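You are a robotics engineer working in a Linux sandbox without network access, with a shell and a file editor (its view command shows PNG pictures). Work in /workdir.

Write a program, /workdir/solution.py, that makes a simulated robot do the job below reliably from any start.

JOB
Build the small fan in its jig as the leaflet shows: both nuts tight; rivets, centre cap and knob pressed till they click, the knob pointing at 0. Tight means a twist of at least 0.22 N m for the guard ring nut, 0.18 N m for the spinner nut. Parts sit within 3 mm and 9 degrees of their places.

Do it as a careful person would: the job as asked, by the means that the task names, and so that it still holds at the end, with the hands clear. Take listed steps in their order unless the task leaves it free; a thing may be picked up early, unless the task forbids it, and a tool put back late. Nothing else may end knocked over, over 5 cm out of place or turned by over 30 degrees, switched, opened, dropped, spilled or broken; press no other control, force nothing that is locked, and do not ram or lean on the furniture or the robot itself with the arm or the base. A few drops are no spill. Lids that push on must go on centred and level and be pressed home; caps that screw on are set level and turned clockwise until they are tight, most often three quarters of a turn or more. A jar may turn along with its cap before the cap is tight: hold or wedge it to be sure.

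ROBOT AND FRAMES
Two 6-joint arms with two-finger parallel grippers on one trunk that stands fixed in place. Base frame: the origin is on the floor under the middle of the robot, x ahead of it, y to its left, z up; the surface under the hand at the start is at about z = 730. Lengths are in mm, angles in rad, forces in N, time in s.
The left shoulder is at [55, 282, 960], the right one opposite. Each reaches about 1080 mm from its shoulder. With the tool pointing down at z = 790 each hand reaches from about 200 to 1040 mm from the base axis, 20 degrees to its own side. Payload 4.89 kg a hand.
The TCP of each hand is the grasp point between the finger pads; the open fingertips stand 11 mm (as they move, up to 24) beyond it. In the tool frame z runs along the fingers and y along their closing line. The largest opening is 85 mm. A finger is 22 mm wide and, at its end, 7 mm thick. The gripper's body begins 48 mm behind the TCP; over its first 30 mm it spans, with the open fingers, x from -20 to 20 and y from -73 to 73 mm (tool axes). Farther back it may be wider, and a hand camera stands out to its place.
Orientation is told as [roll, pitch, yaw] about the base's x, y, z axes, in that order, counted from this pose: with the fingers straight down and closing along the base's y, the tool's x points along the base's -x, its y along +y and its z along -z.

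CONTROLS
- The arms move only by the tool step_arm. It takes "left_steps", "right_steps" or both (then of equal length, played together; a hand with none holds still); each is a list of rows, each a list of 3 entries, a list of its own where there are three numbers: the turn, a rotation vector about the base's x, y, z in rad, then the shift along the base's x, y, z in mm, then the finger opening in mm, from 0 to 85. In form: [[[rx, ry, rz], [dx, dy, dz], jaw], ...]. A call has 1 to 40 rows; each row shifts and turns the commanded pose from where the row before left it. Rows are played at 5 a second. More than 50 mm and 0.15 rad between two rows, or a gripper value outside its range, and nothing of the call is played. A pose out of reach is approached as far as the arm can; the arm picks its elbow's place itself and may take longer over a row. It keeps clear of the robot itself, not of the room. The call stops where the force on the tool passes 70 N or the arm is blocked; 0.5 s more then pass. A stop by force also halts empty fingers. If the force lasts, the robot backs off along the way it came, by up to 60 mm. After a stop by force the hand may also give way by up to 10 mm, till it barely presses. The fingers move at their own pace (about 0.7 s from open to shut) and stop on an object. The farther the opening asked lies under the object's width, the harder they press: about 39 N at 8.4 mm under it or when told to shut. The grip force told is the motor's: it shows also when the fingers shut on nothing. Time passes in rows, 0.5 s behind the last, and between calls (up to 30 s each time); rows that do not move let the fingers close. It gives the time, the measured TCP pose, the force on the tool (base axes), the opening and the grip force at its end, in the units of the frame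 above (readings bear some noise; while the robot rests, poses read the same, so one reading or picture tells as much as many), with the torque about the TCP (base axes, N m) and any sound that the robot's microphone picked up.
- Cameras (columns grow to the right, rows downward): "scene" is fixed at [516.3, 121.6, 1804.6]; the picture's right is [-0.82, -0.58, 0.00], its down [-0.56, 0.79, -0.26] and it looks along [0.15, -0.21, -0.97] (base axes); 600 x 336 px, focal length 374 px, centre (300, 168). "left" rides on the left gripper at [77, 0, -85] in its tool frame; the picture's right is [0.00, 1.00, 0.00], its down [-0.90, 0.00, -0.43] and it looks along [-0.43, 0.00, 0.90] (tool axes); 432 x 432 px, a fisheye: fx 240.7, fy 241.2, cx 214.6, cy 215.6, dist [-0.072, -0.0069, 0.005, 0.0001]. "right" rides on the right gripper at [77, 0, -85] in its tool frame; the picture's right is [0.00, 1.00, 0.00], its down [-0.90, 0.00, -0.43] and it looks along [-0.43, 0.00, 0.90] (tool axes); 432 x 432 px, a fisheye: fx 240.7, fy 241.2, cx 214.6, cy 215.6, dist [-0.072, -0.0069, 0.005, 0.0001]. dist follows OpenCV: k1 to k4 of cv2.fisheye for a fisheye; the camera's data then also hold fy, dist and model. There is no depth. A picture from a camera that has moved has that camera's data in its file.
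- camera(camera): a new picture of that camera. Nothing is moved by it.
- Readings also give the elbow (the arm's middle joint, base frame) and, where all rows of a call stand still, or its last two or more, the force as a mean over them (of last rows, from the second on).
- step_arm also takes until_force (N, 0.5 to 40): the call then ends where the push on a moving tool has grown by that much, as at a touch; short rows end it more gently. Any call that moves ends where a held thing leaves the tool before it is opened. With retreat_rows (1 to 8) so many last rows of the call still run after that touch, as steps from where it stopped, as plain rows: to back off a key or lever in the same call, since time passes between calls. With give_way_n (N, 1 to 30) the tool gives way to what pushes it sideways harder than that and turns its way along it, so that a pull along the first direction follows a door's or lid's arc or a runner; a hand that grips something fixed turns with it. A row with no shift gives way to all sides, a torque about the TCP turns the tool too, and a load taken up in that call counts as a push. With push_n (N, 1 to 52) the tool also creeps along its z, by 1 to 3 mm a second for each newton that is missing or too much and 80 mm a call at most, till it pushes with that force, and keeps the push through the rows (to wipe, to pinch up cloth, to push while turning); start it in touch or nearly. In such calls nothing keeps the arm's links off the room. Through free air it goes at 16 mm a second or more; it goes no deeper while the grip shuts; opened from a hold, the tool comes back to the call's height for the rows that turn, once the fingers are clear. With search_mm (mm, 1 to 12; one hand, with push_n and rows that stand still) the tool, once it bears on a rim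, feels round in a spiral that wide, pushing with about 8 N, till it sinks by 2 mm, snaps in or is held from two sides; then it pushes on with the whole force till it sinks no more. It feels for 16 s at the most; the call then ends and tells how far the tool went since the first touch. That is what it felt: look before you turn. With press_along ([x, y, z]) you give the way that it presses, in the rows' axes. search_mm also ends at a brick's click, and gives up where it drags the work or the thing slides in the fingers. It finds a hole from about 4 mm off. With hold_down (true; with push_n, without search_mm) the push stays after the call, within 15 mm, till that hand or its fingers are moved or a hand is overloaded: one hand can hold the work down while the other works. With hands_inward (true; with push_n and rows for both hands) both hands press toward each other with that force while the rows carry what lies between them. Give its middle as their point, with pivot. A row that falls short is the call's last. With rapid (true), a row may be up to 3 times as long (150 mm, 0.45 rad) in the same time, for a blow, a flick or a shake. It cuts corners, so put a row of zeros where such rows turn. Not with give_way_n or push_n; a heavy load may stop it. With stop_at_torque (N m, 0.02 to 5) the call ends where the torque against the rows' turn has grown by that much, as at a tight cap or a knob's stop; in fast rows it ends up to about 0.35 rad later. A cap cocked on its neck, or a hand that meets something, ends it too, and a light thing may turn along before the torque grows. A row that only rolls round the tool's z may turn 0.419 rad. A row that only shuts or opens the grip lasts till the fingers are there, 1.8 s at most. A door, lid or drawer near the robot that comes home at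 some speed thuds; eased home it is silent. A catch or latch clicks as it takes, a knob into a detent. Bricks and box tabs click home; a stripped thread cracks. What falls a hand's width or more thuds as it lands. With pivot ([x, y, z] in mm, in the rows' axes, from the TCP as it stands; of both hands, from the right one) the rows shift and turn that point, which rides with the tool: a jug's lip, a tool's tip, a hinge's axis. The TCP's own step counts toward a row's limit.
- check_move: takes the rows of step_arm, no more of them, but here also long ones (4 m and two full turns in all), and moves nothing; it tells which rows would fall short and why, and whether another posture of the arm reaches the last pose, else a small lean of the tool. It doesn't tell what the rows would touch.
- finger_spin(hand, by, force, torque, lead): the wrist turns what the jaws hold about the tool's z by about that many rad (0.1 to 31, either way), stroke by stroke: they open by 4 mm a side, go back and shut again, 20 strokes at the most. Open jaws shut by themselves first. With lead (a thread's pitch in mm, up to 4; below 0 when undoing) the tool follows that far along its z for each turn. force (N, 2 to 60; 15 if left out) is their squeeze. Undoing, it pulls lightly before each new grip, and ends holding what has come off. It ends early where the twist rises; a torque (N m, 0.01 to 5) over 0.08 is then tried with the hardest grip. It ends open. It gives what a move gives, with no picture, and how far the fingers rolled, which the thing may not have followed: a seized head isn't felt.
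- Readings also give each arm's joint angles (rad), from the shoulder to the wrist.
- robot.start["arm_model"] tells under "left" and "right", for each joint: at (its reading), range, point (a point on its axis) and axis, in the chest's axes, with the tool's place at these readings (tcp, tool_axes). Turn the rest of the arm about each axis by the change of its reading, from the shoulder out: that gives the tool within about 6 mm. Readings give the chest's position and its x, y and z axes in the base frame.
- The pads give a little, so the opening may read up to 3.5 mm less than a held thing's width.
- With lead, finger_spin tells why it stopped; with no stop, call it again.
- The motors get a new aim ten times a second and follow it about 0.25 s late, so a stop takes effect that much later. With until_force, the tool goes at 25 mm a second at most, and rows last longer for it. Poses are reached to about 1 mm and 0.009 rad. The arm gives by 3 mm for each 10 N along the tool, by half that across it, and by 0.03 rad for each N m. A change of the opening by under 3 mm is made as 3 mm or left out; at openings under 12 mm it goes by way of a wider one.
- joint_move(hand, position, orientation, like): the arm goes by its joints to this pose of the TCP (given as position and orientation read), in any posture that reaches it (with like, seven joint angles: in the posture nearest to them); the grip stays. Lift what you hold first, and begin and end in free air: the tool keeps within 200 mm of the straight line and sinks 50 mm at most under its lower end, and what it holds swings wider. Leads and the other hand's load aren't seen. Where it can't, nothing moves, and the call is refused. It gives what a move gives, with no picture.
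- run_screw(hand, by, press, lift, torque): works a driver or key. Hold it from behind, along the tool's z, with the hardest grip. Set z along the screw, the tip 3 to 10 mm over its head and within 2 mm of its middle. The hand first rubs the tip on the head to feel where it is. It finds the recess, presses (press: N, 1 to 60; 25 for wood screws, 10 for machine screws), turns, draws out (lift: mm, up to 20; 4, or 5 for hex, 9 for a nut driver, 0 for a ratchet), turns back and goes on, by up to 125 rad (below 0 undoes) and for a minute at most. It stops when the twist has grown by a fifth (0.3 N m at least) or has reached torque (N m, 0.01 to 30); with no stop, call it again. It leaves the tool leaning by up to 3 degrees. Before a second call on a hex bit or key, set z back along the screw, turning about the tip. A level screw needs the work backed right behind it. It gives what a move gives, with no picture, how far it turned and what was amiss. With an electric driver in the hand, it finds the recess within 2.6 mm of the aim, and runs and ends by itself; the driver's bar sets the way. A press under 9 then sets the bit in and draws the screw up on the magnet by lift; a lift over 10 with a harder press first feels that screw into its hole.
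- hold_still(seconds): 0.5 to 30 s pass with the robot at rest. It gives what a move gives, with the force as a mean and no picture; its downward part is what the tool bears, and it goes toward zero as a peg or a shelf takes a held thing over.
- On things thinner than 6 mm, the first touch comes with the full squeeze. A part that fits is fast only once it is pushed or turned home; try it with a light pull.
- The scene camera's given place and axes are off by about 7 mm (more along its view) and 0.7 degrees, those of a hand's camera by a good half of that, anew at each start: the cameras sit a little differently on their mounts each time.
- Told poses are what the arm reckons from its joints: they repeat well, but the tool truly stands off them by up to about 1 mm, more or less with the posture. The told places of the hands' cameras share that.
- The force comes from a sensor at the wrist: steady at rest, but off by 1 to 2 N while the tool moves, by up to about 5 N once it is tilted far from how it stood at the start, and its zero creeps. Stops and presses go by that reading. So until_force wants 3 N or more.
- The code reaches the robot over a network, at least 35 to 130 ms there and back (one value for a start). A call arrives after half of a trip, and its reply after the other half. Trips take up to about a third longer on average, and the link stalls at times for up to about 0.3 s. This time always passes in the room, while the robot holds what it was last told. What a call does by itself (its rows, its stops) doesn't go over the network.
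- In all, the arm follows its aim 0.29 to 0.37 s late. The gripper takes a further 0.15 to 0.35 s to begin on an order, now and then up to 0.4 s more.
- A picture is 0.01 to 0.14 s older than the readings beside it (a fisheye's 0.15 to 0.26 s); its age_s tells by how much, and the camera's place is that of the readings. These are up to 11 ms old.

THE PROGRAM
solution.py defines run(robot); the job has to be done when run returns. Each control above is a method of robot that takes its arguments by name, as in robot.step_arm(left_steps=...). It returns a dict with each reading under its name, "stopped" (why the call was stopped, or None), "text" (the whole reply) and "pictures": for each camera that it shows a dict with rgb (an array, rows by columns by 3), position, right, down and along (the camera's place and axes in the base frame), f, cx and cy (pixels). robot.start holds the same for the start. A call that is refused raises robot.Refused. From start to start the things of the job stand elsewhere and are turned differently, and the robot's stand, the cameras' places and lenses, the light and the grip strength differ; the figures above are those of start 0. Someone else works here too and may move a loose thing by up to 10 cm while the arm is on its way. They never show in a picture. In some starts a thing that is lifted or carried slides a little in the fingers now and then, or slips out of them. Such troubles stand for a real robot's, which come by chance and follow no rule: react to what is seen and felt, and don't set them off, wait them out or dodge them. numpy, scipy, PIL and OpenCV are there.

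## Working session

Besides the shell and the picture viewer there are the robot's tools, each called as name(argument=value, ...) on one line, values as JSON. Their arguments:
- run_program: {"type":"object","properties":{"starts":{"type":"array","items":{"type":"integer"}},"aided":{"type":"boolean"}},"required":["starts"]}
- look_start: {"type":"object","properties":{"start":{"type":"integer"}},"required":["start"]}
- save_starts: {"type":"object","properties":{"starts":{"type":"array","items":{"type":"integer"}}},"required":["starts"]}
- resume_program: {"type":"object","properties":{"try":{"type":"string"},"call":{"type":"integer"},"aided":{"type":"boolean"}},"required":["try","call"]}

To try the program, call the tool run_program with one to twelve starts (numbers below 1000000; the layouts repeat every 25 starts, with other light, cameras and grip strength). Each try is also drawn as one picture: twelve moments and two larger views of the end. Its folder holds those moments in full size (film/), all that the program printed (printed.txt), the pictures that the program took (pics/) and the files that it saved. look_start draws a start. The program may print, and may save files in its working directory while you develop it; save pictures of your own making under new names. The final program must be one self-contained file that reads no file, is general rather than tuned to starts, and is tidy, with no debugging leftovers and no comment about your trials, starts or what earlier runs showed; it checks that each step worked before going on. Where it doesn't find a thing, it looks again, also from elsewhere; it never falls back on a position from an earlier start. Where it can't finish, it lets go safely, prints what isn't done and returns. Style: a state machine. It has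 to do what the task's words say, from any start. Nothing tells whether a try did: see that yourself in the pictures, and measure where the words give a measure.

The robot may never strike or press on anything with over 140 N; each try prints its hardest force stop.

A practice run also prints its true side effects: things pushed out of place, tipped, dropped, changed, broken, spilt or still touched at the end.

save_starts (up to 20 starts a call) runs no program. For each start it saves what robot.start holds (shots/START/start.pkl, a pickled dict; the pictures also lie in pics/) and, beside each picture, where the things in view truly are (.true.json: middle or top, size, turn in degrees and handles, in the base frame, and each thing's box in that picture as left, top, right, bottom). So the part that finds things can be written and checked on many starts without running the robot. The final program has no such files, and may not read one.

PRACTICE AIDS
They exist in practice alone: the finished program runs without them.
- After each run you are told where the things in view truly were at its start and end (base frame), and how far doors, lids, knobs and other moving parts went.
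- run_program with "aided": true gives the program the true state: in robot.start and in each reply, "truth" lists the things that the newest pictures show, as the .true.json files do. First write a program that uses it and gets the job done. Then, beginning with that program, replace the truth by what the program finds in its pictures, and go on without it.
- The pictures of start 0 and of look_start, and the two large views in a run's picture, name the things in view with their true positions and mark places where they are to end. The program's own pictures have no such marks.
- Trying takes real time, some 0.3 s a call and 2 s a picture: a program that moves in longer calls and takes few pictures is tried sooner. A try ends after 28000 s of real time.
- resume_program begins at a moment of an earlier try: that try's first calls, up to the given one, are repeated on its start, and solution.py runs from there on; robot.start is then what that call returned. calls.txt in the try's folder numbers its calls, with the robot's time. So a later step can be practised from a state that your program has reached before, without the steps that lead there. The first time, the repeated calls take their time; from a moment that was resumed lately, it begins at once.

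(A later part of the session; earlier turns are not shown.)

```bash
cd /workdir && cat src/e_parts.py src/f_find.py
```

```text
# ---------------------------------------------------------------- the parts

# tool: the tool's pose in the part's frame.  builds: whether the grasp serves to build the part in, and
# not just to move it.  short: how far above its seat the part may be let go.
Grasp = namedtuple("Grasp", "cost tool width builds short", defaults=(True, 0.0))


def pinch(point, yaw, lean, width, side=0.0):
    """The tool's pose with the point on the line of its fingertips, that far to the camera's side."""
    return tool_pose(point, yaw, lean) @ pose([-side, 0, -fingertip(width)])


class Part:
    """A round part that is held by its sides.  Its frame lies in the middle of its underside."""

    folds = 0            # it looks the same after each of so many turns; 0 for any turn
    grip_yaws = (0.0,)   # the turns of the tool with which it is gripped, but for those of its folds
    most_lean = 0.3      # how far the tool may lean as it is built in
    offset = np.zeros(3)  # from half its height to the middle of its bulk
    give = (8, 8, 0.6, 0.02, 0.02, 0.3)  # how far it may lie from a guess
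    viewing = 150.0      # how far the camera keeps from it for a close look
    play = 0.06          # how far it may turn about the tool's axis as the fingers shut

    def __init__(self, name, colour, radius, height, width, lowest):
        self.name, self.colour, self.radius, self.height = name, colour, radius, height
        self.width, self.lowest = width, lowest
        self.middle = UP * height / 2 + self.offset

    def outline(self, eye):
        return drum(self.colour, self.radius - 0.2, 0, self.height, eye) + self.crown(self.radius - 0.3, eye)

    def crown(self, radius, eye):
        """The stretch of its top's rim that is seen against its own side."""
        rim = circle("any", UP * self.height, radius, 36)
        return [subset(rim, np.sum(rim.outward * unit(eye - rim.points), 1) > 0.12)]

    def marks(self, eye):
        """The edges that tell how it is turned."""
        return []

    def shape(self, eye):
        return self.outline(eye) + self.marks(eye)

    def pattern(self, mean):
        """How much a spot looks like it; mean(feature, inner, outer, z) is that of a ring around the spot."""
        return mean("greenness", 0, 21, self.height) - mean("greenness", 29, 34, self.height / 2)

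    def plane(self):
        """The height at which the pattern is looked for."""
        return self.height

    def body(self):
        """Points that span it."""
        rim = heading(np.arange(12) * np.pi / 6) * self.radius
        return np.vstack([rim, rim + UP * self.height])

    def stack(self, P):
        """The room that it takes, as upright rings."""
        centre = apply(P, self.middle)
        radius = self.radius + self.height / 2 * np.sin(tilt_of(P))
        return [(*centre[:2], 0, radius, apply(P, self.body())[:, 2].max())]

    def turns(self, P):
        count = self.folds or 24
        return [P @ pose(yaw=2 * np.pi * k / count) for k in range(count)]

    def grasps(self, P):
        return [Grasp(abs(lean), pinch(UP * (self.lowest + (11 - abs(20 * lean)) * np.sin(abs(lean))),
                                       yaw, lean, self.width, 20 * lean), self.width, abs(lean) <= self.most_lean)
                for lean in (0.0, 0.02, 0.1, -0.1, 0.2, -0.2, 0.3, -0.3) for yaw in self.grip_yaws]

    def rests(self, floor, P):
        """The poses in which it may be set down on the floor (a level pose) when it now lies at P."""
        return [floor @ pose(yaw=yaw_of(P))]

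    def settled(self, P):
        """How it lies after it has been let go at P."""
        return P

    def guesses(self, cell, spot):
        """How it may lie, seen at the spot: flat, or sloping from the board's edge down to the table."""
        x, y, _ = apply(inverse(cell.jig), spot)
        around = heading(np.arange(180) * np.pi / 90)
        borne = on_board(x + self.radius * around[:, 0], y + self.radius * around[:, 1])
        beyond = self.radius * np.cos(np.pi * borne.mean())
        poses = [cell.in_jig([x, y, floor]) for floor, likely in (
            (BOARD_TOP, beyond < 2.2), (0.0, beyond > self.radius - 3)) if likely]
        if beyond > 0.3 and borne.any():
            slope = 0.4
            for _ in range(6):
                overhang = self.radius + (beyond - self.height / 2 * np.sin(slope)) / np.cos(slope)
                slope = np.arcsin(min(0.7, BOARD_TOP / overhang))
            middle = pose([x, y, self.radius * np.sin(slope) + self.height / 2 * np.cos(slope)],
                          turn(unit(np.cross(around[borne].sum(0), UP)) * slope))
            poses.append(cell.jig @ middle @ pose(-self.middle))
        return poses


class RingNut(Part):
    most_lean = 0.03

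    def outline(self, eye):
        return drum(self.colour, self.radius, 0, self.height, eye, 32) + [
            circle(self.colour, UP * self.height, 12.6, 32, inward=True)]

    def shape(self, eye):
        return [edge._replace(feature="any") for edge in self.outline(eye)]

    def pattern(self, mean):
        return mean("greyness", 14, 19, 14) - np.maximum(mean("greyness", 0, 5, 7), mean("greyness", 27, 32, 7))


class Hub(Part):
    folds = 3
    grip_yaws = np.arange(8) * np.pi / 12

    def marks(self, eye):
        z = self.height
        slot = polygon("dark", [(19, 5.25, z), (10.3, 5.25, z), (10.3, -5.25, z), (19, -5.25, z)], 2.5, False)
        bore = segment("dark", (4.4, -6, z), (4.4, 6, z), (1, 0, 0), 6)
        return repeated([*slot, bore], 3)

    def pattern(self, mean):
        return super().pattern(mean) * np.clip((mean("light", 20, 23, 18) - mean("light", 0, 18, 18)) / 0.1, 0, 1)


class Cap(Part):
    def pattern(self, mean):
        holes = mean("light", 19, 22, 16) - mean("light", 0, 18, 16)
        return super().pattern(mean) * np.clip(2 - holes / 0.05, 0, 1)


class Spinner(Part):
    most_lean = 0.03

    def outline(self, eye):
        return (beside(drum("grey", self.radius, 0, 2.5, eye), eye, 16.0, 2.5, self.height)
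                + beside(drum("grey", 15.7, 2.5, self.height, eye, 36), eye, self.radius + 0.5, 0, 2.5)
                + self.crown(13.6, eye))

    def pattern(self, mean):
        whiteness = np.clip(2 + (mean("light", 0, 13, 21) - mean("light", 27, 32, 3)) / 0.2, 0, 1)
        solid = np.minimum(mean("greyness", 0, 8, 14), mean("greyness", 15, 19, 3))
        return whiteness * solid - mean("greyness", 27, 32, 3)

    def plane(self):
        return 8.0


class Knob(Part):
    folds = 1
    grip_yaws = (np.arange(8) + 0.5) * np.pi / 4

    def outline(self, eye):
        return drum("grey", 15.0, 0, self.height - 1.5, eye, 40) + self.crown(13.6, eye)

    def marks(self, eye):
        return polygon("light", [(-1.3, -4.3, self.height), (13, 0, self.height), (-1.3, 4.3, self.height)], 1.5)

    def pattern(self, mean):
        return mean("greyness", 0, 12, 16) - mean("greyness", 19, 24, 8)


class Guard(Part):
    """The basket and the grille: each has a rim with four tabs."""

    folds = 4
    grip_yaws = np.arange(6) * np.pi / 12
    viewing = 240.0
    give = (16, 16, 3, 0.03, 0.03, 0.3)
    tab_reach, hole_circle = 132.0, 120.6

    def tabs(self):
        return heading(POST_ANGLES) * self.hole_circle

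    def body(self):
        rings = [heading(np.arange(24) * np.pi / 12) * radius + UP * z for radius, z in self.underside]
        return np.vstack([*rings, heading(POST_ANGLES) * self.tab_reach + UP * self.tab_floor])

    def stack(self, P):
        base = P[2, 3] + self.radius * np.sin(tilt_of(P))
        return ([(*P[:2, 3], inner, outer, base + top) for inner, outer, top in self.profile]
                + [(*tab[:2], 0, 14, base + self.tab_top) for tab in apply(P, self.tabs())])

    def border(self, eye):
        """The edges that stay in sight when more is built on it."""
        return self.rim(eye) + self.tab_edges()

    def tab_outlines(self, colour, half, z):
        corners = [(self.radius + 3, -half, z), (self.tab_reach, -half, z), (self.tab_reach, half, z),
                   (self.radius + 3, half, z)]
        edges = [*polygon(colour, corners, 5, False),
                 circle("any", np.array([self.hole_circle, 0, self.tab_floor]), 3.3, 8, inward=True)]
        R = turn(UP * np.pi / 4)
        return repeated([Edge(edge.feature, *(part @ R.T for part in edge[1:])) for edge in edges], 4)

    def guesses(self, cell, spot):
        return [pose([*spot[:2], cell.jig[2, 3] + BOARD_TOP])]


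class Basket(Guard):
    play = 0.01
    tab_floor, tab_top = 44.0, 50.0
    underside = ((43, 0), (80, 10), (110, 33))
    profile = ((0, 46, 3), (46, 75, 12), (75, 95, 26), (95, 110, 45))

    def outline(self, eye):
        return self.rim(eye) + [circle("any", UP * 3, 13.0, 20, inward=True), circle("grey", UP * 3, 43.0, 24)]

    def rim(self, eye):
        rim = circle("grey", UP * 45, self.radius, 60)
        return [subset(rim, np.sum(rim.outward * (eye - rim.points), 1) < 0)]

    def tab_edges(self):
        return self.tab_outlines("grey", 13.0, 47.0)

    def marks(self, eye):
        return self.tab_edges() + repeated([circle("any", np.array([30.5, 0, 3]), 3.0, 6, inward=True)], 4)

    def pattern(self, mean):
        return mean("greyness", 17, 40, 3) - np.maximum(mean("greyness", 0, 8, 2), mean("greyness", 70, 100, 15))

    def plane(self):
        return 3.0

    def grasps(self, P):
        return [Grasp(abs(lean) + abs(angle), pinch(heading(angle) * 108 + UP * 35, angle + flip, lean, 3.0), 3.0)
                for lean in (0.0, 0.15, -0.15) for angle in (0.0, np.pi / 12, -np.pi / 12)
                for flip in (np.pi / 2, -np.pi / 2)]


class Grille(Guard):
    tab_floor, tab_top = 3.0, 3.0
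    underside = ((110, 0),)
    profile = ((0, 21, 43), (21, 80, 26), (80, 97, 21), (97, 104, 15), (104, 110, 9))

    def outline(self, eye):
        return self.rim(eye) + [circle("any", UP * self.height, 20.0, 24)]

    def rim(self, eye):
        return drum("green", self.radius, 0, 8.5, eye, 72)

    def tab_edges(self):
        return self.tab_outlines("green", 8.8, 2.0)

    def marks(self, eye):
        return self.tab_edges()

    def pattern(self, mean):
        return 1.5 * (mean("greenness", 104, 110, 6) - mean("greenness", 115, 121, 6))

    def plane(self):
        return 6.0


class Blade(Part):
    """Its frame lies under the middle of its foot, with x along the rib."""

    folds = 1
    offset = np.array([53.0, 0.0, -2.5])
    viewing = 140.0
    play = 0.01

    def plate(self):
        half = np.array([28.0, 28.4, 31.3, 31.9, 29.5, 27.4, 26.8, 27.9])
        points = [53, 0, 0] + heading(np.radians(np.arange(-140, 141, 20))) * np.r_[half[:0:-1], half][:, None]
        return points + UP * (4.5 + 0.29 * points[:, 1:2])

    def foot(self, eye):
        """The foot's top with the root of the rib, and those upright edges that stand against the background."""
        z = self.height
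        corners = [(4, 1.4, z), (4, 5, z), (-4, 5, z), (-4, -5, z), (4, -5, z), (4, -1.4, z)]
        edges = polygon("any", corners, 1.2, False)
        edges += [segment("any", (5, s * 1.4, z), (14, s * 1.4, z), (0, s, 0), 5) for s in (-1, 1)]
        if eye[0] < -20 and abs(eye[1]) < 15:
            edges += [segment("lime", (-4, s * 5, 3), (-4, s * 5, z), (0, s, 0), 4) for s in (-1, 1)]
        return edges

    def outline(self, eye):
        return self.foot(eye) + polygon("green", self.plate(), 4, False)

    def pattern(self, mean):
        return mean("greenness", 0, 24, 5) - mean("greenness", 35, 40, 5)

    def plane(self):
        return 13.0

    def root(self):
        """Points that span the foot and the root of the rib."""
        return np.array([(x, s * y, z) for x, y in ((-4, 5), (4, 5), (25, 2)) for s in (-1, 1) for z in (0, self.height)])

    def body(self):
        return np.vstack([self.plate(), self.root()])

    def stack(self, P):
        top = apply(P, self.body())[:, 2].max()
        return [(*apply(P, [x, 0, 8])[:2], 0, radius, top) for x, radius in ((0, 7), (14, 8), (32, 19), (53, 30))]

    def grasps(self, P):
        return [Grasp(abs(lean), pinch([23, 0, self.lowest + 7 * np.sin(abs(lean))], 0, lean, self.width), self.width)
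                for lean in (0.0, 0.08, 0.16, 0.24)]

    def guesses(self, cell, spot):
        held = [cell.in_jig(place) for place in HOLDERS]
        near = [P for P in held if np.linalg.norm((apply(P, self.middle) - spot)[:2]) < 14]
        loose = pose([*spot[:2], cell.jig[2, 3] + BOARD_TOP + 6.5])
        return near or [loose @ pose(yaw=yaw) @ pose(-self.middle) for yaw in np.arange(0, 2 * np.pi, 0.12)]


class Rivet(Part):
    """Its frame lies at the tip of its shank, with z toward the head."""

    offset = UP * 5.0
    give = (8, 8, 0.7, 0.04, 0.04, 0.3)
    viewing = 135.0
    play = 0.02

    def outline(self, eye):
        shank = (flanks("black", (2.8, 4.5), (2.8, 12), eye, 1.1) + flanks("black", (1.5, 1.2), (2.8, 4.5), eye, 1.1)
                 + drum("black", 1.3, 0.9, 1.2, eye, 8)[1:2])
        return beside(drum("black", 7.0, 12, 24, eye, 28), eye, 3.2, 0, 12) + beside(shank, eye, 7.6, 11.5, 24.5)

    def pattern(self, mean):
        darker = np.clip((mean("black", 0, 5, 17) - mean("black", 13, 18, 17)) / 0.8, 0, 1)
        return darker * np.clip(2 * mean("greyness", 0, 5, 17), 0, 1)

    def plane(self):
        return 9.0

    def body(self):
        rim = heading(np.arange(8) * np.pi / 4)
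        return np.vstack([rim * radius + UP * z for radius, z in ((2, 0), (7, 12), (7, 24))])

    def stack(self, P):
        head, shank = apply(P, [UP * 18, UP * 5])
        lying = np.sin(tilt_of(P))
        return [(*head[:2], 0, 7 + 2 * lying, head[2] + 7), (*shank[:2], 0, 3 + 2 * lying, shank[2] + 5)]

    def guesses(self, cell, spot):
        x, y, _ = apply(inverse(cell.jig), spot)
        poses = [cell.in_jig([*hole, RACK_TOP - 12]) for hole in RACK_HOLES if np.hypot(x - hole[0], y - hole[1]) < 14]
        belly = np.array([(2.8, 0, 2), (2.8, 0, 6), (2.8, 0, 10), (7, 0, 15), (7, 0, 21),
                          *((0, y, z) for y in (-7, 7) for z in (12, 24))])
        around = apply(cell.jig, [(x + dx, y + dy, 0) for dx in (-5, 5) for dy in (-5, 5)])
        for floor in set(np.round(cell.ground(around, ()) - cell.jig[2, 3], 1)):
            poses.append(self.lying(cell.in_jig([x, y, floor]), np.pi))
            for yaw in np.arange(24) * np.pi / 12:
                for tilt in (1.59, 1.75, 1.9, 2.05, 2.2):
                    P = self.lying(cell.in_jig([x, y, floor], yaw), tilt)
                    if np.all(apply(P, belly)[:, 2] > cell.ground(apply(P, belly), (), -2.5) - 1.0):
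                        poses.append(P)
                        break
        return poses

    def lying(self, floor, tilt):
        """The rivet with its head on the floor, its belly (x) down and its shank toward the floor's -x."""
        return floor @ pose(UP * 7 * (np.sin(tilt) - np.cos(tilt)), turn([0, tilt, 0])) @ pose(-self.middle)

    def rests(self, floor, P):
        tilt = 2.05 if tilt_of(P) > 2.6 else 1.59
        return [self.lying(floor @ pose(yaw=yaw), tilt) for yaw in np.arange(8) * np.pi / 4] + [floor]

    def settled(self, P):
        floor = apply(P, self.middle) - UP * 7 * (np.sin(tilt_of(P)) - np.cos(tilt_of(P)))
        return self.lying(pose(floor, yaw=np.arctan2(P[1, 2], P[0, 2])), 1.59)

    def turns(self, P):
        if 0.5 < tilt_of(P) < 2.6:
            return [P @ pose(yaw=np.arctan2(-P[2, 1], -P[2, 0]))]
        return super().turns(P)

    def grasps(self, P):
        tilt, head = tilt_of(P), self.width
        if tilt <= 0.5:
            leans = ((0, 0), (0, 4), (0, -4), (0.15, 4), (0.3, 6), (0.4, 7), (0.5, 7), (0.6, 7), (-0.3, -6))
            return [Grasp(abs(lean) + 0.02 * abs(side),
                          pinch(UP * (self.lowest + (11 - abs(side)) * np.sin(abs(lean))), 0, lean, head, side),
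                          head, True, 2.5) for lean, side in leans]
        if tilt >= 2.6:
            return [Grasp(abs(lean), pinch(UP * (22 - 18 * abs(np.sin(lean))), yaw, np.pi + lean, head, side), head, False)
                    for side in (6.5, -6.5) for yaw in (0, np.pi) for lean in (0, 0.1, -0.1)]
        return self.crosswise(tilt)

    def crosswise(self, tilt):
        """Grasps from above on a lying rivet; the one that leaves its head to the other hand serves to build."""
        # Each way: its cost, the gripped place on the axis, the pads' offset from it, their turn, the width.
        ways = [(0.3 + 0.02 * abs(off), 18.0, [off, 0], 0, self.width) for off in (0, -5, 5, 9, 12)]
        ways += [(0.9, 8.0, [off, 0], 0, 5.6) for off in (-8.5, -12)]
        ways += [(0.7 + 0.03 * abs(off), 12.4, [0, off], np.pi / 2, 23.2) for off in (0, 6, -6, 8, -8) if tilt < 1.72]
        ways = [(cost + 2 * abs(skew), z, off, yaw + flip + skew, width)
                for cost, z, off, yaw, width in ways for flip in (0, np.pi) for skew in (0, 0.22, -0.22)]
        leans = ([0, 0, 0], [0.1, 0, 0], [-0.1, 0, 0], [0, 0.1, 0], [0, -0.1, 0])
        return [Grasp(cost + 0.12 * (4.8 - depth) + 3 * np.linalg.norm(lean),
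                      pose(UP * z, turn([0, -tilt, 0]) @ turn(lean)) @ pinch([*off, -depth], yaw, 0, width),
                      width, cost == 0 and tilt < 1.72)
                for cost, z, off, yaw, width in [(0, 8.0, [-8.5, 0], np.pi, 5.6), *ways]
                for depth in (4.8, 2.5) for lean in leans]


BASKET = Basket("basket", "grey", 109.3, 50.0, 3.0, 35.0)
RING_NUT = RingNut("guard ring nut", "grey", 21.2, 14.0, 42.5, 5.0)
HUB = Hub("hub", "green", 24.5, 18.0, 49.0, 6.0)
BLADE = Blade("blade", "green", 30.0, 14.5, 2.8, 9.6)
SPINNER = Spinner("spinner nut", "grey", 21.0, 21.0, 31.0, 7.0)
GRILLE = Grille("grille", "green", 109.3, 43.0, 40.0, 31.0)
RIVET = Rivet("rivet", "black", 7.0, 24.0, 14.0, 16.0)
CAP = Cap("centre cap", "green", 24.5, 16.0, 49.0, 4.0)
KNOB = Knob("knob", "grey", 16.0, 16.0, 29.5, 4.0)


# ---------------------------------------------------------------- finding the parts

Found = namedtuple("Found", "part pose trust")
LEAST_TRUST, SURE = 0.4, 2.0


def spots(cell, view, part):
    """The places in the view that look like the part, best first."""
    size, reach = (1.5 if part is RIVET else 2.0 if part.radius < 50 else 3.0), min(part.radius, 40.0)
    names = ("greyness", "greenness", "light", "black")
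    centre = [*(view.eye + view.camera[:3, 2] * 120)[:2], cell.jig[2, 3] + BOARD_TOP + part.plane()]
    half = (0.8 if part is RIVET else 1.0) * (view.eye[2] - centre[2]) + part.radius
    maps, seen, points = view.plan(pose(centre), min(360.0, half), size, names)
    x, y, _ = np.moveaxis(apply(inverse(cell.jig), points), -1, 0)

    def mean(name, inner, outer, _):
        ring = outer / size, inner / size - (inner == 0)
        known = seen & ((x > TABLE_FRONT) | (inner < reach))
        return disc_mean(maps[names.index(name)] * known, *ring) / np.maximum(disc_mean(known, *ring), 0.2)

    in_sight = disc_mean(seen, part.radius / size) > (0.5 if isinstance(part, Guard) else 0.85)
    score = part.pattern(mean) * in_sight * (x > TABLE_FRONT - 12) * (x < 170) * (np.abs(y) < -WALL_Y - 30)
    return [points[k] for k in peaks(score, 1.5 * reach / size, 0.25, 8 if part is RIVET else 4)]


def likeness(view, part, P):
    """How well the colours in and around the part, at that pose, are those of its pattern."""
    def mean(name, inner, outer, z):
        radii = np.sqrt(np.linspace(inner ** 2, outer ** 2, 7)[1::2])
        ring = (radii[:, None, None] * heading(np.arange(30) * np.pi / 15)).reshape(-1, 3)
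        centre = part.middle * [1, 1, 0] + UP * z
        points = apply(P, centre) + ring if part is RIVET else apply(P, centre + ring)
        pixels = view.project(points)
        seen = view.shows(pixels)
        return view.sample(name, pixels[seen]).mean() if seen.any() else 0.0

    return float(np.clip(part.pattern(mean) / 0.55, 0, 1))


def best_turn(views, part, P, span):
    """The pose turned about its own axis, by up to the span either way, so that its marks are borne out best."""
    turns = [P @ pose(yaw=yaw) for yaw in np.arange(-span, span, min(0.07, 2.0 / part.radius))]
    return max(turns, key=lambda T: sum(
        view.best_offset(T, joined(part.marks(apply(inverse(T), view.eye))), 0)[1] for view in views))


def locate(views, part, guesses, search, give=None):
    """The part's pose that the views bear out best, starting from the guesses."""
    def promise(P):
        return sum(view.best_offset(P, joined(part.outline(apply(inverse(P), view.eye))), search, 2.0)[1]
                   for view in views)

    give = give or part.give
    best = Found(part, pose(), 0.0)
    for guess in sorted(guesses, key=promise, reverse=True)[:3]:
        about = pose(apply(guess, part.middle))
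        P, share = fit(views, part.outline, guess, give, (5, 4, 3, 2, 1.5), search, about)
        if part.marks(views[0].eye):
            P = best_turn(views, part, P, np.pi / part.folds)
            P, share = fit(views, part.shape, P, give, (3, 2, 1.5), about=pose(apply(P, part.middle)))
        trust = share * np.mean([likeness(view, part, P) for view in views])
        best = max(best, Found(part, P, trust), key=lambda found: found.trust)
    return best


def in_hand(view, part, held):
    """How the part sits in the fingers (its pose in the tool frame), and the share of its edges that show it."""
    pads, give = view.tool @ pose([0, 0, fingertip(view.opening) - 5]), (1.0, 0.5, 0.4, 0.01, 0.012, part.play)
    P, share = fit([view], part.shape, view.tool @ held, give, (4, 3, 2, 1.5), 0, pads)
    if isinstance(part, Guard):
        turned, turned_share = fit([view], part.shape, best_turn([view], part, P, 0.15), give, (4, 3, 2, 1.5), 0, pads)
        P, share = (turned, turned_share) if turned_share > share else (P, share)
    return (inverse(view.tool) @ P if share > 0.3 else held), share


def centre_of(found):
    return apply(found.pose, found.part.middle)


def distinct(candidates, least):
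    """The most trusted of the candidates, such that no two take the same room."""
    kept = []
    for found in sorted(candidates, key=lambda found: -found.trust):
        if found.trust > least and all(
                np.linalg.norm((centre_of(found) - centre_of(other))[:2]) > 0.7 * (found.part.radius + other.part.radius)
                for other in kept):
            kept.append(found)
    return kept


def things_in(cell, view, parts):
    """The parts of these kinds that lie loose in the view."""
    return [locate([view], part, part.guesses(cell, spot), 6) for part in parts for spot in spots(cell, view, part)]
```

```bash
cd /workdir && cat src/g_cell.py src/h_plan.py
```

```text
# ---------------------------------------------------------------- the work cell

SWEEP = [(-130, 170), (-110, 330), (-130, -170), (-170, -350), (10, -280), (10, 280), (-120, 470), (-120, -470)]


class Cell:
    """Both hands, the jig's pose and what stands in the way; moves through free air."""

    def __init__(self, robot):
        self.left, self.right = Hand(robot, "left", robot.start), Hand(robot, "right", robot.start)
        self.jig = pose([800.0, -50.0, 730.0])
        self.loose, self.built = [], []
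        self.unseen = 170.0      # how high things may stand where nobody has looked yet

    def in_jig(self, position, yaw=0.0):
        return self.jig @ pose(position, yaw=yaw)

    def hand_for(self, point):
        return self.left if apply(inverse(self.jig), point)[1] > 0 else self.right

    def hands_for(self, found):
        """The hands that may take the part.  A lying rivet goes from the right hand to the left."""
        far_right = apply(inverse(self.jig), centre_of(found))[1] < -150
        lying = found.part is RIVET and tilt_of(found.pose) > 0.5
        return [self.right] if far_right or lying else [self.left, self.right]

    # ---- room

    def rings(self, without=None):
        """The room that the parts take."""
        return [ring for found in self.loose + self.built if found is not without
                for ring in found.part.stack(found.pose)]

    def ground(self, points, rings, margin=0.0):
        """The height of whatever stands under each point, or within margin of it."""
        fixed = np.c_[apply(self.jig, FIXED_RINGS[:, :3])[:, :2], FIXED_RINGS[:, 2:] + [0, 0, self.jig[2, 3]]]
        cx, cy, inner, outer, top = np.vstack([fixed, np.reshape(rings, (-1, 5))]).T
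        away = np.hypot(points[:, :1] - cx, points[:, 1:2] - cy)
        on_rings = (away < outer + margin) & ((away > inner - margin) | (inner == 0))
        x, y, _ = apply(inverse(self.jig), points).T[..., None]
        near, far, right, left, high = FIXED_BOXES.T
        on_boxes = (x > near - margin) & (x < far + margin) & (y > right - margin) & (y < left + margin)
        return np.maximum((on_rings * top).max(1), (on_boxes * (self.jig[2, 3] + high)).max(1))

    def clearance(self, hand, T, opening, rings, margin, load=()):
        """How far the hand, with the load's points (tool frame), is above everything."""
        points = apply(T, np.vstack([hull(round(opening)), np.reshape(load, (-1, 3))]))
        wrist = hand.reach.solve(T).wrist - UP * 65
        return min(np.min(points[:, 2] - np.maximum(self.ground(points, rings, margin), self.jig[2, 3] + self.unseen)),
                   np.min(wrist[:, 2] - self.ground(wrist, rings, 60.0)))

    def off_wall(self, hand, T):
        """The spare room between the arm and the wall."""
        corners = apply(T, [(97, 0, -85), (0, 73, -48), (0, -73, -48), (0, 50, 12), (0, -50, 12)])
        y = apply(inverse(self.jig), np.vstack([hand.reach.solve(T).wrist, corners]))[:, 1]
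        return min(y[:3].min() - 72, y[3:].min() - 20) - WALL_Y

    def reaches(self, hand, T):
        return min(hand.reach.solve(T)[:3]) > 3 and self.off_wall(hand, T) > 0

    def within_reach(self, hand, T):
        """The pose, shifted level till the arm reaches it."""
        inward = unit((hand.reach.base - T[:3, 3]) * [1, 1, 0])
        for _ in range(100):
            posture = hand.reach.solve(T)
            way = (posture.stretch < 2) * inward - (posture.room < 0) * inward + (self.off_wall(hand, T) < 0) * self.jig[:3, 1]
            if not way.any():
                break
            T = shifted(T, 3.0 * way)
        return T

    # ---- moves

    def crossing(self, hand, goal):
        """Poses from where the hand is to the goal, turning the way that its last joint allows."""
        start = hand.aim
        normal = np.cross(start[:3, 2], goal[:3, 2])
        swing = unit(normal) * np.arctan2(np.linalg.norm(normal), start[:3, 2] @ goal[:3, 2])
        short = yaw_of((turn(swing) @ start[:3, :3]).T @ goal[:3, :3])
        for twist in (short, short - np.sign(short) * 2 * np.pi):
            count = int(max(2, distance(start, goal) / 25, np.hypot(twist, np.linalg.norm(swing)) / 0.11)) + 1
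            path = [pose(start[:3, 3] + s * (goal - start)[:3, 3], turn(s * swing) @ start[:3, :3] @ turn(UP * s * twist))
                    for s in np.linspace(0, 1, count + 1)]
            if np.abs(np.diff([hand.reach.solve(T).roll for T in path])).max() < 2.0:
                break
        return path

    def travel(self, hand, goal, load=(), rest=2):
        """Go up as far as is needed, across, and down to the goal."""
        path, rings = self.crossing(hand, goal), self.rings()
        opening = max(hand.width, hand.jaw)
        lifts = np.array([max(0.0, 12.0 - self.clearance(hand, T, opening, rings, 16.0, load)) for T in path])
        heights = np.array([T[2, 3] for T in path])
        needed = maximum_filter(heights + lifts, 3, mode="nearest")
        roof = np.minimum(np.maximum.accumulate(needed), np.maximum.accumulate(needed[::-1])[::-1])
        rows, last = [], hand.aim
        for T in [self.within_reach(hand, raised(T, lift)) for T, lift in zip(path, roof - heights)] + [goal]:
            if np.abs(T - last).max() > 1e-3:
                rows += hand.line(T, 40.0, last)
            last = T
        hand.glide(rows, rest)

    def park(self, hand):
        place = tool_pose([520.0, self.jig[1, 3] + (480.0 if hand is self.left else -330.0), 1060.0])
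        if distance(hand.aim, place) > 60:
            self.travel(hand, place, rest=0)

    def take(self, hand):
        """Make room for this hand."""
        self.park(self.right if hand is self.left else self.left)
        return hand

    # ---- looking

    def look(self, hand, target, away, yaw=0.0, lean=-0.3):
        """A picture of the target from that far along the camera's axis, or from as near as is safe."""
        axes, rings = tool_pose([0, 0, 0], yaw, lean)[:3, :3], self.rings()
        for further in np.arange(away, away + 200, 8):
            T = self.within_reach(hand, pose(target - axes @ (CAMERA_PLACE + further * CAMERA_AXIS), axes))
            if self.clearance(hand, T, OPEN, rings, 16.0) > 12:
                break
        self.travel(self.take(hand), T)
        if hand.width < OPEN - 3:
            hand.grip(OPEN)
        return hand.picture()

    def look_twice(self, hand, target, away, lean=-0.3):
        sides = sorted((-0.3 * away, 0.3 * away), key=lambda side: abs(target[1] + side - hand.aim[1, 3]))
        return [self.look(hand, target + [0, side, 0], away, lean=lean) for side in sides]

    def beside_fan(self, view):
        """The view without the fan and the jig's posts."""
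        around = heading(np.arange(12) * np.pi / 6)
        bodies = [[(-168, 0, 43, 9), (-168, 0, 43, 46), (-60, 0, 22, 50)], [(0, 0, 46, 9), (0, 0, 46, 84), (0, 0, 3, 130)]]
        bodies += [[(x, y, 10, 9), (x, y, 10, POST_TOP)] for x, y, _ in POSTS]
        if len(self.built) > 1:
            bodies.append([(0, 0, 26, 176), (0, 0, 92, 130), (0, 0, 92, 100)])
        if len(self.built) > 7:
            bodies += [[(0, 0, 112, 136), (0, 0, 112, 120)]]
            bodies += [[(x, y, 14, 125), (x, y, 14, 145)] for x, y, _ in POSTS]
        for body in bodies:
            view = view.past(apply(self.jig, np.vstack([around * r + [x, y, z] for x, y, r, z in body])))
        return view

    def take_stock(self, view, wanted):
        """Bring the list of loose parts up to date with the view; wanted tells how many there are of each."""
        view = self.beside_fan(view)

        def in_plain_sight(found):
            ray = unit(centre_of(found) - view.eye)
            return ray[2] < -0.87 and view.shows(view.project(apply(found.pose, found.part.body()))).all()

        kept = [found for found in self.loose if not in_plain_sight(found)]
        ranked = distinct(things_in(self, view, wanted) + kept, LEAST_TRUST)
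        self.loose = [found for k, found in enumerate(ranked)
                      if sum(other.part is found.part for other in ranked[:k]) < wanted[found.part] + (found.part is RIVET)]

    def survey(self):
        """Find the jig, and with it the true seats of both cameras."""
        hand, self.unseen = self.take(self.right), 170.0
        for place in ([600, -60, 1040], [680, -60, 1070], [600, 40, 1070], [600, -180, 1070]):
            self.travel(hand, tool_pose(place))
            jig = spot_jig(hand.picture(), self.jig[2, 3])
            if jig is not None:
                break
        else:
            raise Setback("the jig is not in sight")
        self.jig, self.unseen = level(jig, self.jig[2, 3]), 70.0
        views = []
        for hand in (self.right, self.left):
            self.take(hand)
            views.append([])
            for place, yaw, lean in (([-75, 0, 250], 0, 0), ([-120, 0, 190], 0, 0.5), ([-80, 15, 210], 1.57, 0),
                                     ([-60, 0, 175], 0, -0.3), ([-80, -15, 210], -1.57, 0)):
                self.travel(hand, self.within_reach(hand, tool_pose(apply(self.jig, place), yaw, lean)))
                views[-1].append(hand.picture())
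        mounts, jig, borne_out = calibrate(views, self.jig)
        if borne_out < 0.45:
            raise Setback("the pictures of the jig do not agree")
        (self.right.mount, self.left.mount), self.jig = mounts, jig


# ---------------------------------------------------------------- planning a grasp

Plan = namedtuple("Plan", "cost hand grasp pick opening goal")
APPROACH = 24.0
# Ways to come down on a part: what it costs, the room left beside other things, and beside the part.
APPROACHES = ((0.0, 5.0, 7.0), (0.3, 2.0, 4.0), (0.9, 0.7, 2.0))
LETTING_GO = 8.0


def backed(T, way):
    """The tool's pose that far up, but not across the closing line of its fingers."""
    return shifted(T, way * unit(UP - T[2, 1] * T[:3, 1]))


def ranked(cell, hand, tools, headroom):
    """The numbers of the tool poses that the hand reaches from above, each with its cost, cheapest first."""
    costs = []
    for k, T in enumerate(tools):
        if cell.reaches(hand, T) and cell.reaches(hand, backed(T, headroom)):
            posture = hand.reach.solve(T)
            costs.append((0.06 * abs(posture.roll) + 0.3 * np.arccos(min(1.0, -T[2, 2]))
                          + 0.01 * max(0.0, 30 - min(posture[:3])), k))
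    return sorted(costs)


def first_clear(cell, hand, tools, order, opening, rings, margin):
    for cost, k in order:
        if all(cell.clearance(hand, backed(tools[k], way), opening, rings, margin) > 1.2 for way in (0, 10)):
            return cost, k
    return np.inf, None


def plan_put(cell, hand, grasp, goals, headroom, rings):
    """The cheapest of the goals at which the hand can let go of a part that it holds so, with its cost."""
    tools = [raised(P @ grasp.tool, grasp.short) for P in goals]
    cost, k = first_clear(cell, hand, tools, ranked(cell, hand, tools, headroom - grasp.short),
                          grasp.width + LETTING_GO, rings, 1.2)
    return cost, None if k is None else goals[k]


def plan_move(cell, found, goals, headroom, building, rings=None):
    """The cheapest grasp with which a hand takes the part to one of the goals, or None."""
    part, rings = found.part, cell.rings(without=found) if rings is None else rings
    lies, best = part.turns(found.pose), Plan(np.inf, *[None] * 5)
    grasps = [grasp for grasp in part.grasps(found.pose) if grasp.builds or not building]
    for grasp in sorted(grasps, key=lambda grasp: grasp.cost):
        if grasp.cost >= best.cost:
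            break
        picks = [P @ grasp.tool for P in lies]
        for hand in cell.hands_for(found):
            order = ranked(cell, hand, picks, APPROACH)
            if first_clear(cell, hand, picks, order, grasp.width + 2 * APPROACHES[-1][2], rings, 0.7)[1] is None:
                continue
            put_cost, goal = plan_put(cell, hand, grasp, goals, headroom, rings)
            base = grasp.cost + put_cost + 0.1 * (hand is not cell.hand_for(found.pose[:3, 3]))
            for extra, margin, gap in APPROACHES:
                if base + extra >= best.cost:
                    break
                opening = grasp.width + 2 * gap
                cost, pick = first_clear(cell, hand, picks, order, opening, rings, margin)
                if base + extra + cost < best.cost:
                    best = Plan(base + extra + cost, hand, grasp, picks[pick], opening, goal)
    return best if best.hand else None


def free_places(cell, found):
    """Level poses on free stretches of the board, nearest first."""
    part, inset, spacing = found.part, min(found.part.radius, 40.0) + 12, 45 if found.part is RIVET else 20
    grid = np.array([(x, y, BOARD_TOP) for x in np.arange(BOARD_X[0] + inset, BOARD_X[1] - inset, spacing)
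                     for y in np.arange(inset - BOARD_Y, BOARD_Y - inset, spacing)])
    places = apply(cell.jig, grid)
    room = part.radius + (45 if part is RIVET else 18)
    free = cell.ground(places, cell.rings(without=found), room) < places[:, 2] + 0.5
    return [pose(place) for place in sorted(places[free], key=lambda place: np.linalg.norm(place - centre_of(found)))]


def resting(found, floor):
    """The poses in which the part may be set down on the floor."""
    return [T for P in found.part.rests(floor, found.pose) for T in found.part.turns(P)]


def plan_halt(cell, found, goals, headroom):
    """A move to a free place from where the part can go on to one of the goals, or None."""
    part, rings = found.part, cell.rings(without=found)

    def roomy(P):
        plan = plan_move(cell, Found(part, part.settled(P), 1.0), goals, headroom, True, rings)
        return plan and plan.opening - plan.grasp.width > 13

    for floor in free_places(cell, found)[:8 if part is RIVET else 200]:
        onward = [P for P in part.rests(floor, found.pose) if roomy(P)]
        plan = onward and plan_move(cell, found, [T for P in onward for T in part.turns(P)], APPROACH, False)
        if plan:
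            return plan
    return None


def plan_aside(cell, found):
    """A move to a free place well away from the guards' seat, or None."""
    places = [floor for floor in free_places(cell, found) if not under_guard(cell, floor[:3, 3], found.part.radius + 40)]
    plans = (plan_move(cell, found, resting(found, floor), APPROACH, False) for floor in places[:20])
    return next((plan for plan in plans if plan), None)


def plan_press(cell, top, rings):
    """The hand that presses best on that point with its shut fingertips, and its pose."""
    tools = [pinch(top + UP * 2 * np.sin(lean), yaw, lean, 0, 9.0 * (lean > 0))
             for lean in np.arange(0, 0.7, 0.12) for yaw in np.arange(24) * np.pi / 12]
    options = []
    for hand in (cell.right, cell.left):
        cost, k = first_clear(cell, hand, tools, ranked(cell, hand, tools, 10.0), 0, rings, 0.5)
        if k is not None:
            options.append((cost + 0.03 * (distance(hand.aim, tools[k]) > 250), hand, tools[k]))
    if not options:
        raise Setback("its top is out of reach")
    return min(options, key=lambda option: option[0])[1:]


def under_guard(cell, point, margin):
    return np.linalg.norm((point - cell.jig[:3, 3])[:2]) < BASKET.radius + 25 + margin
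```

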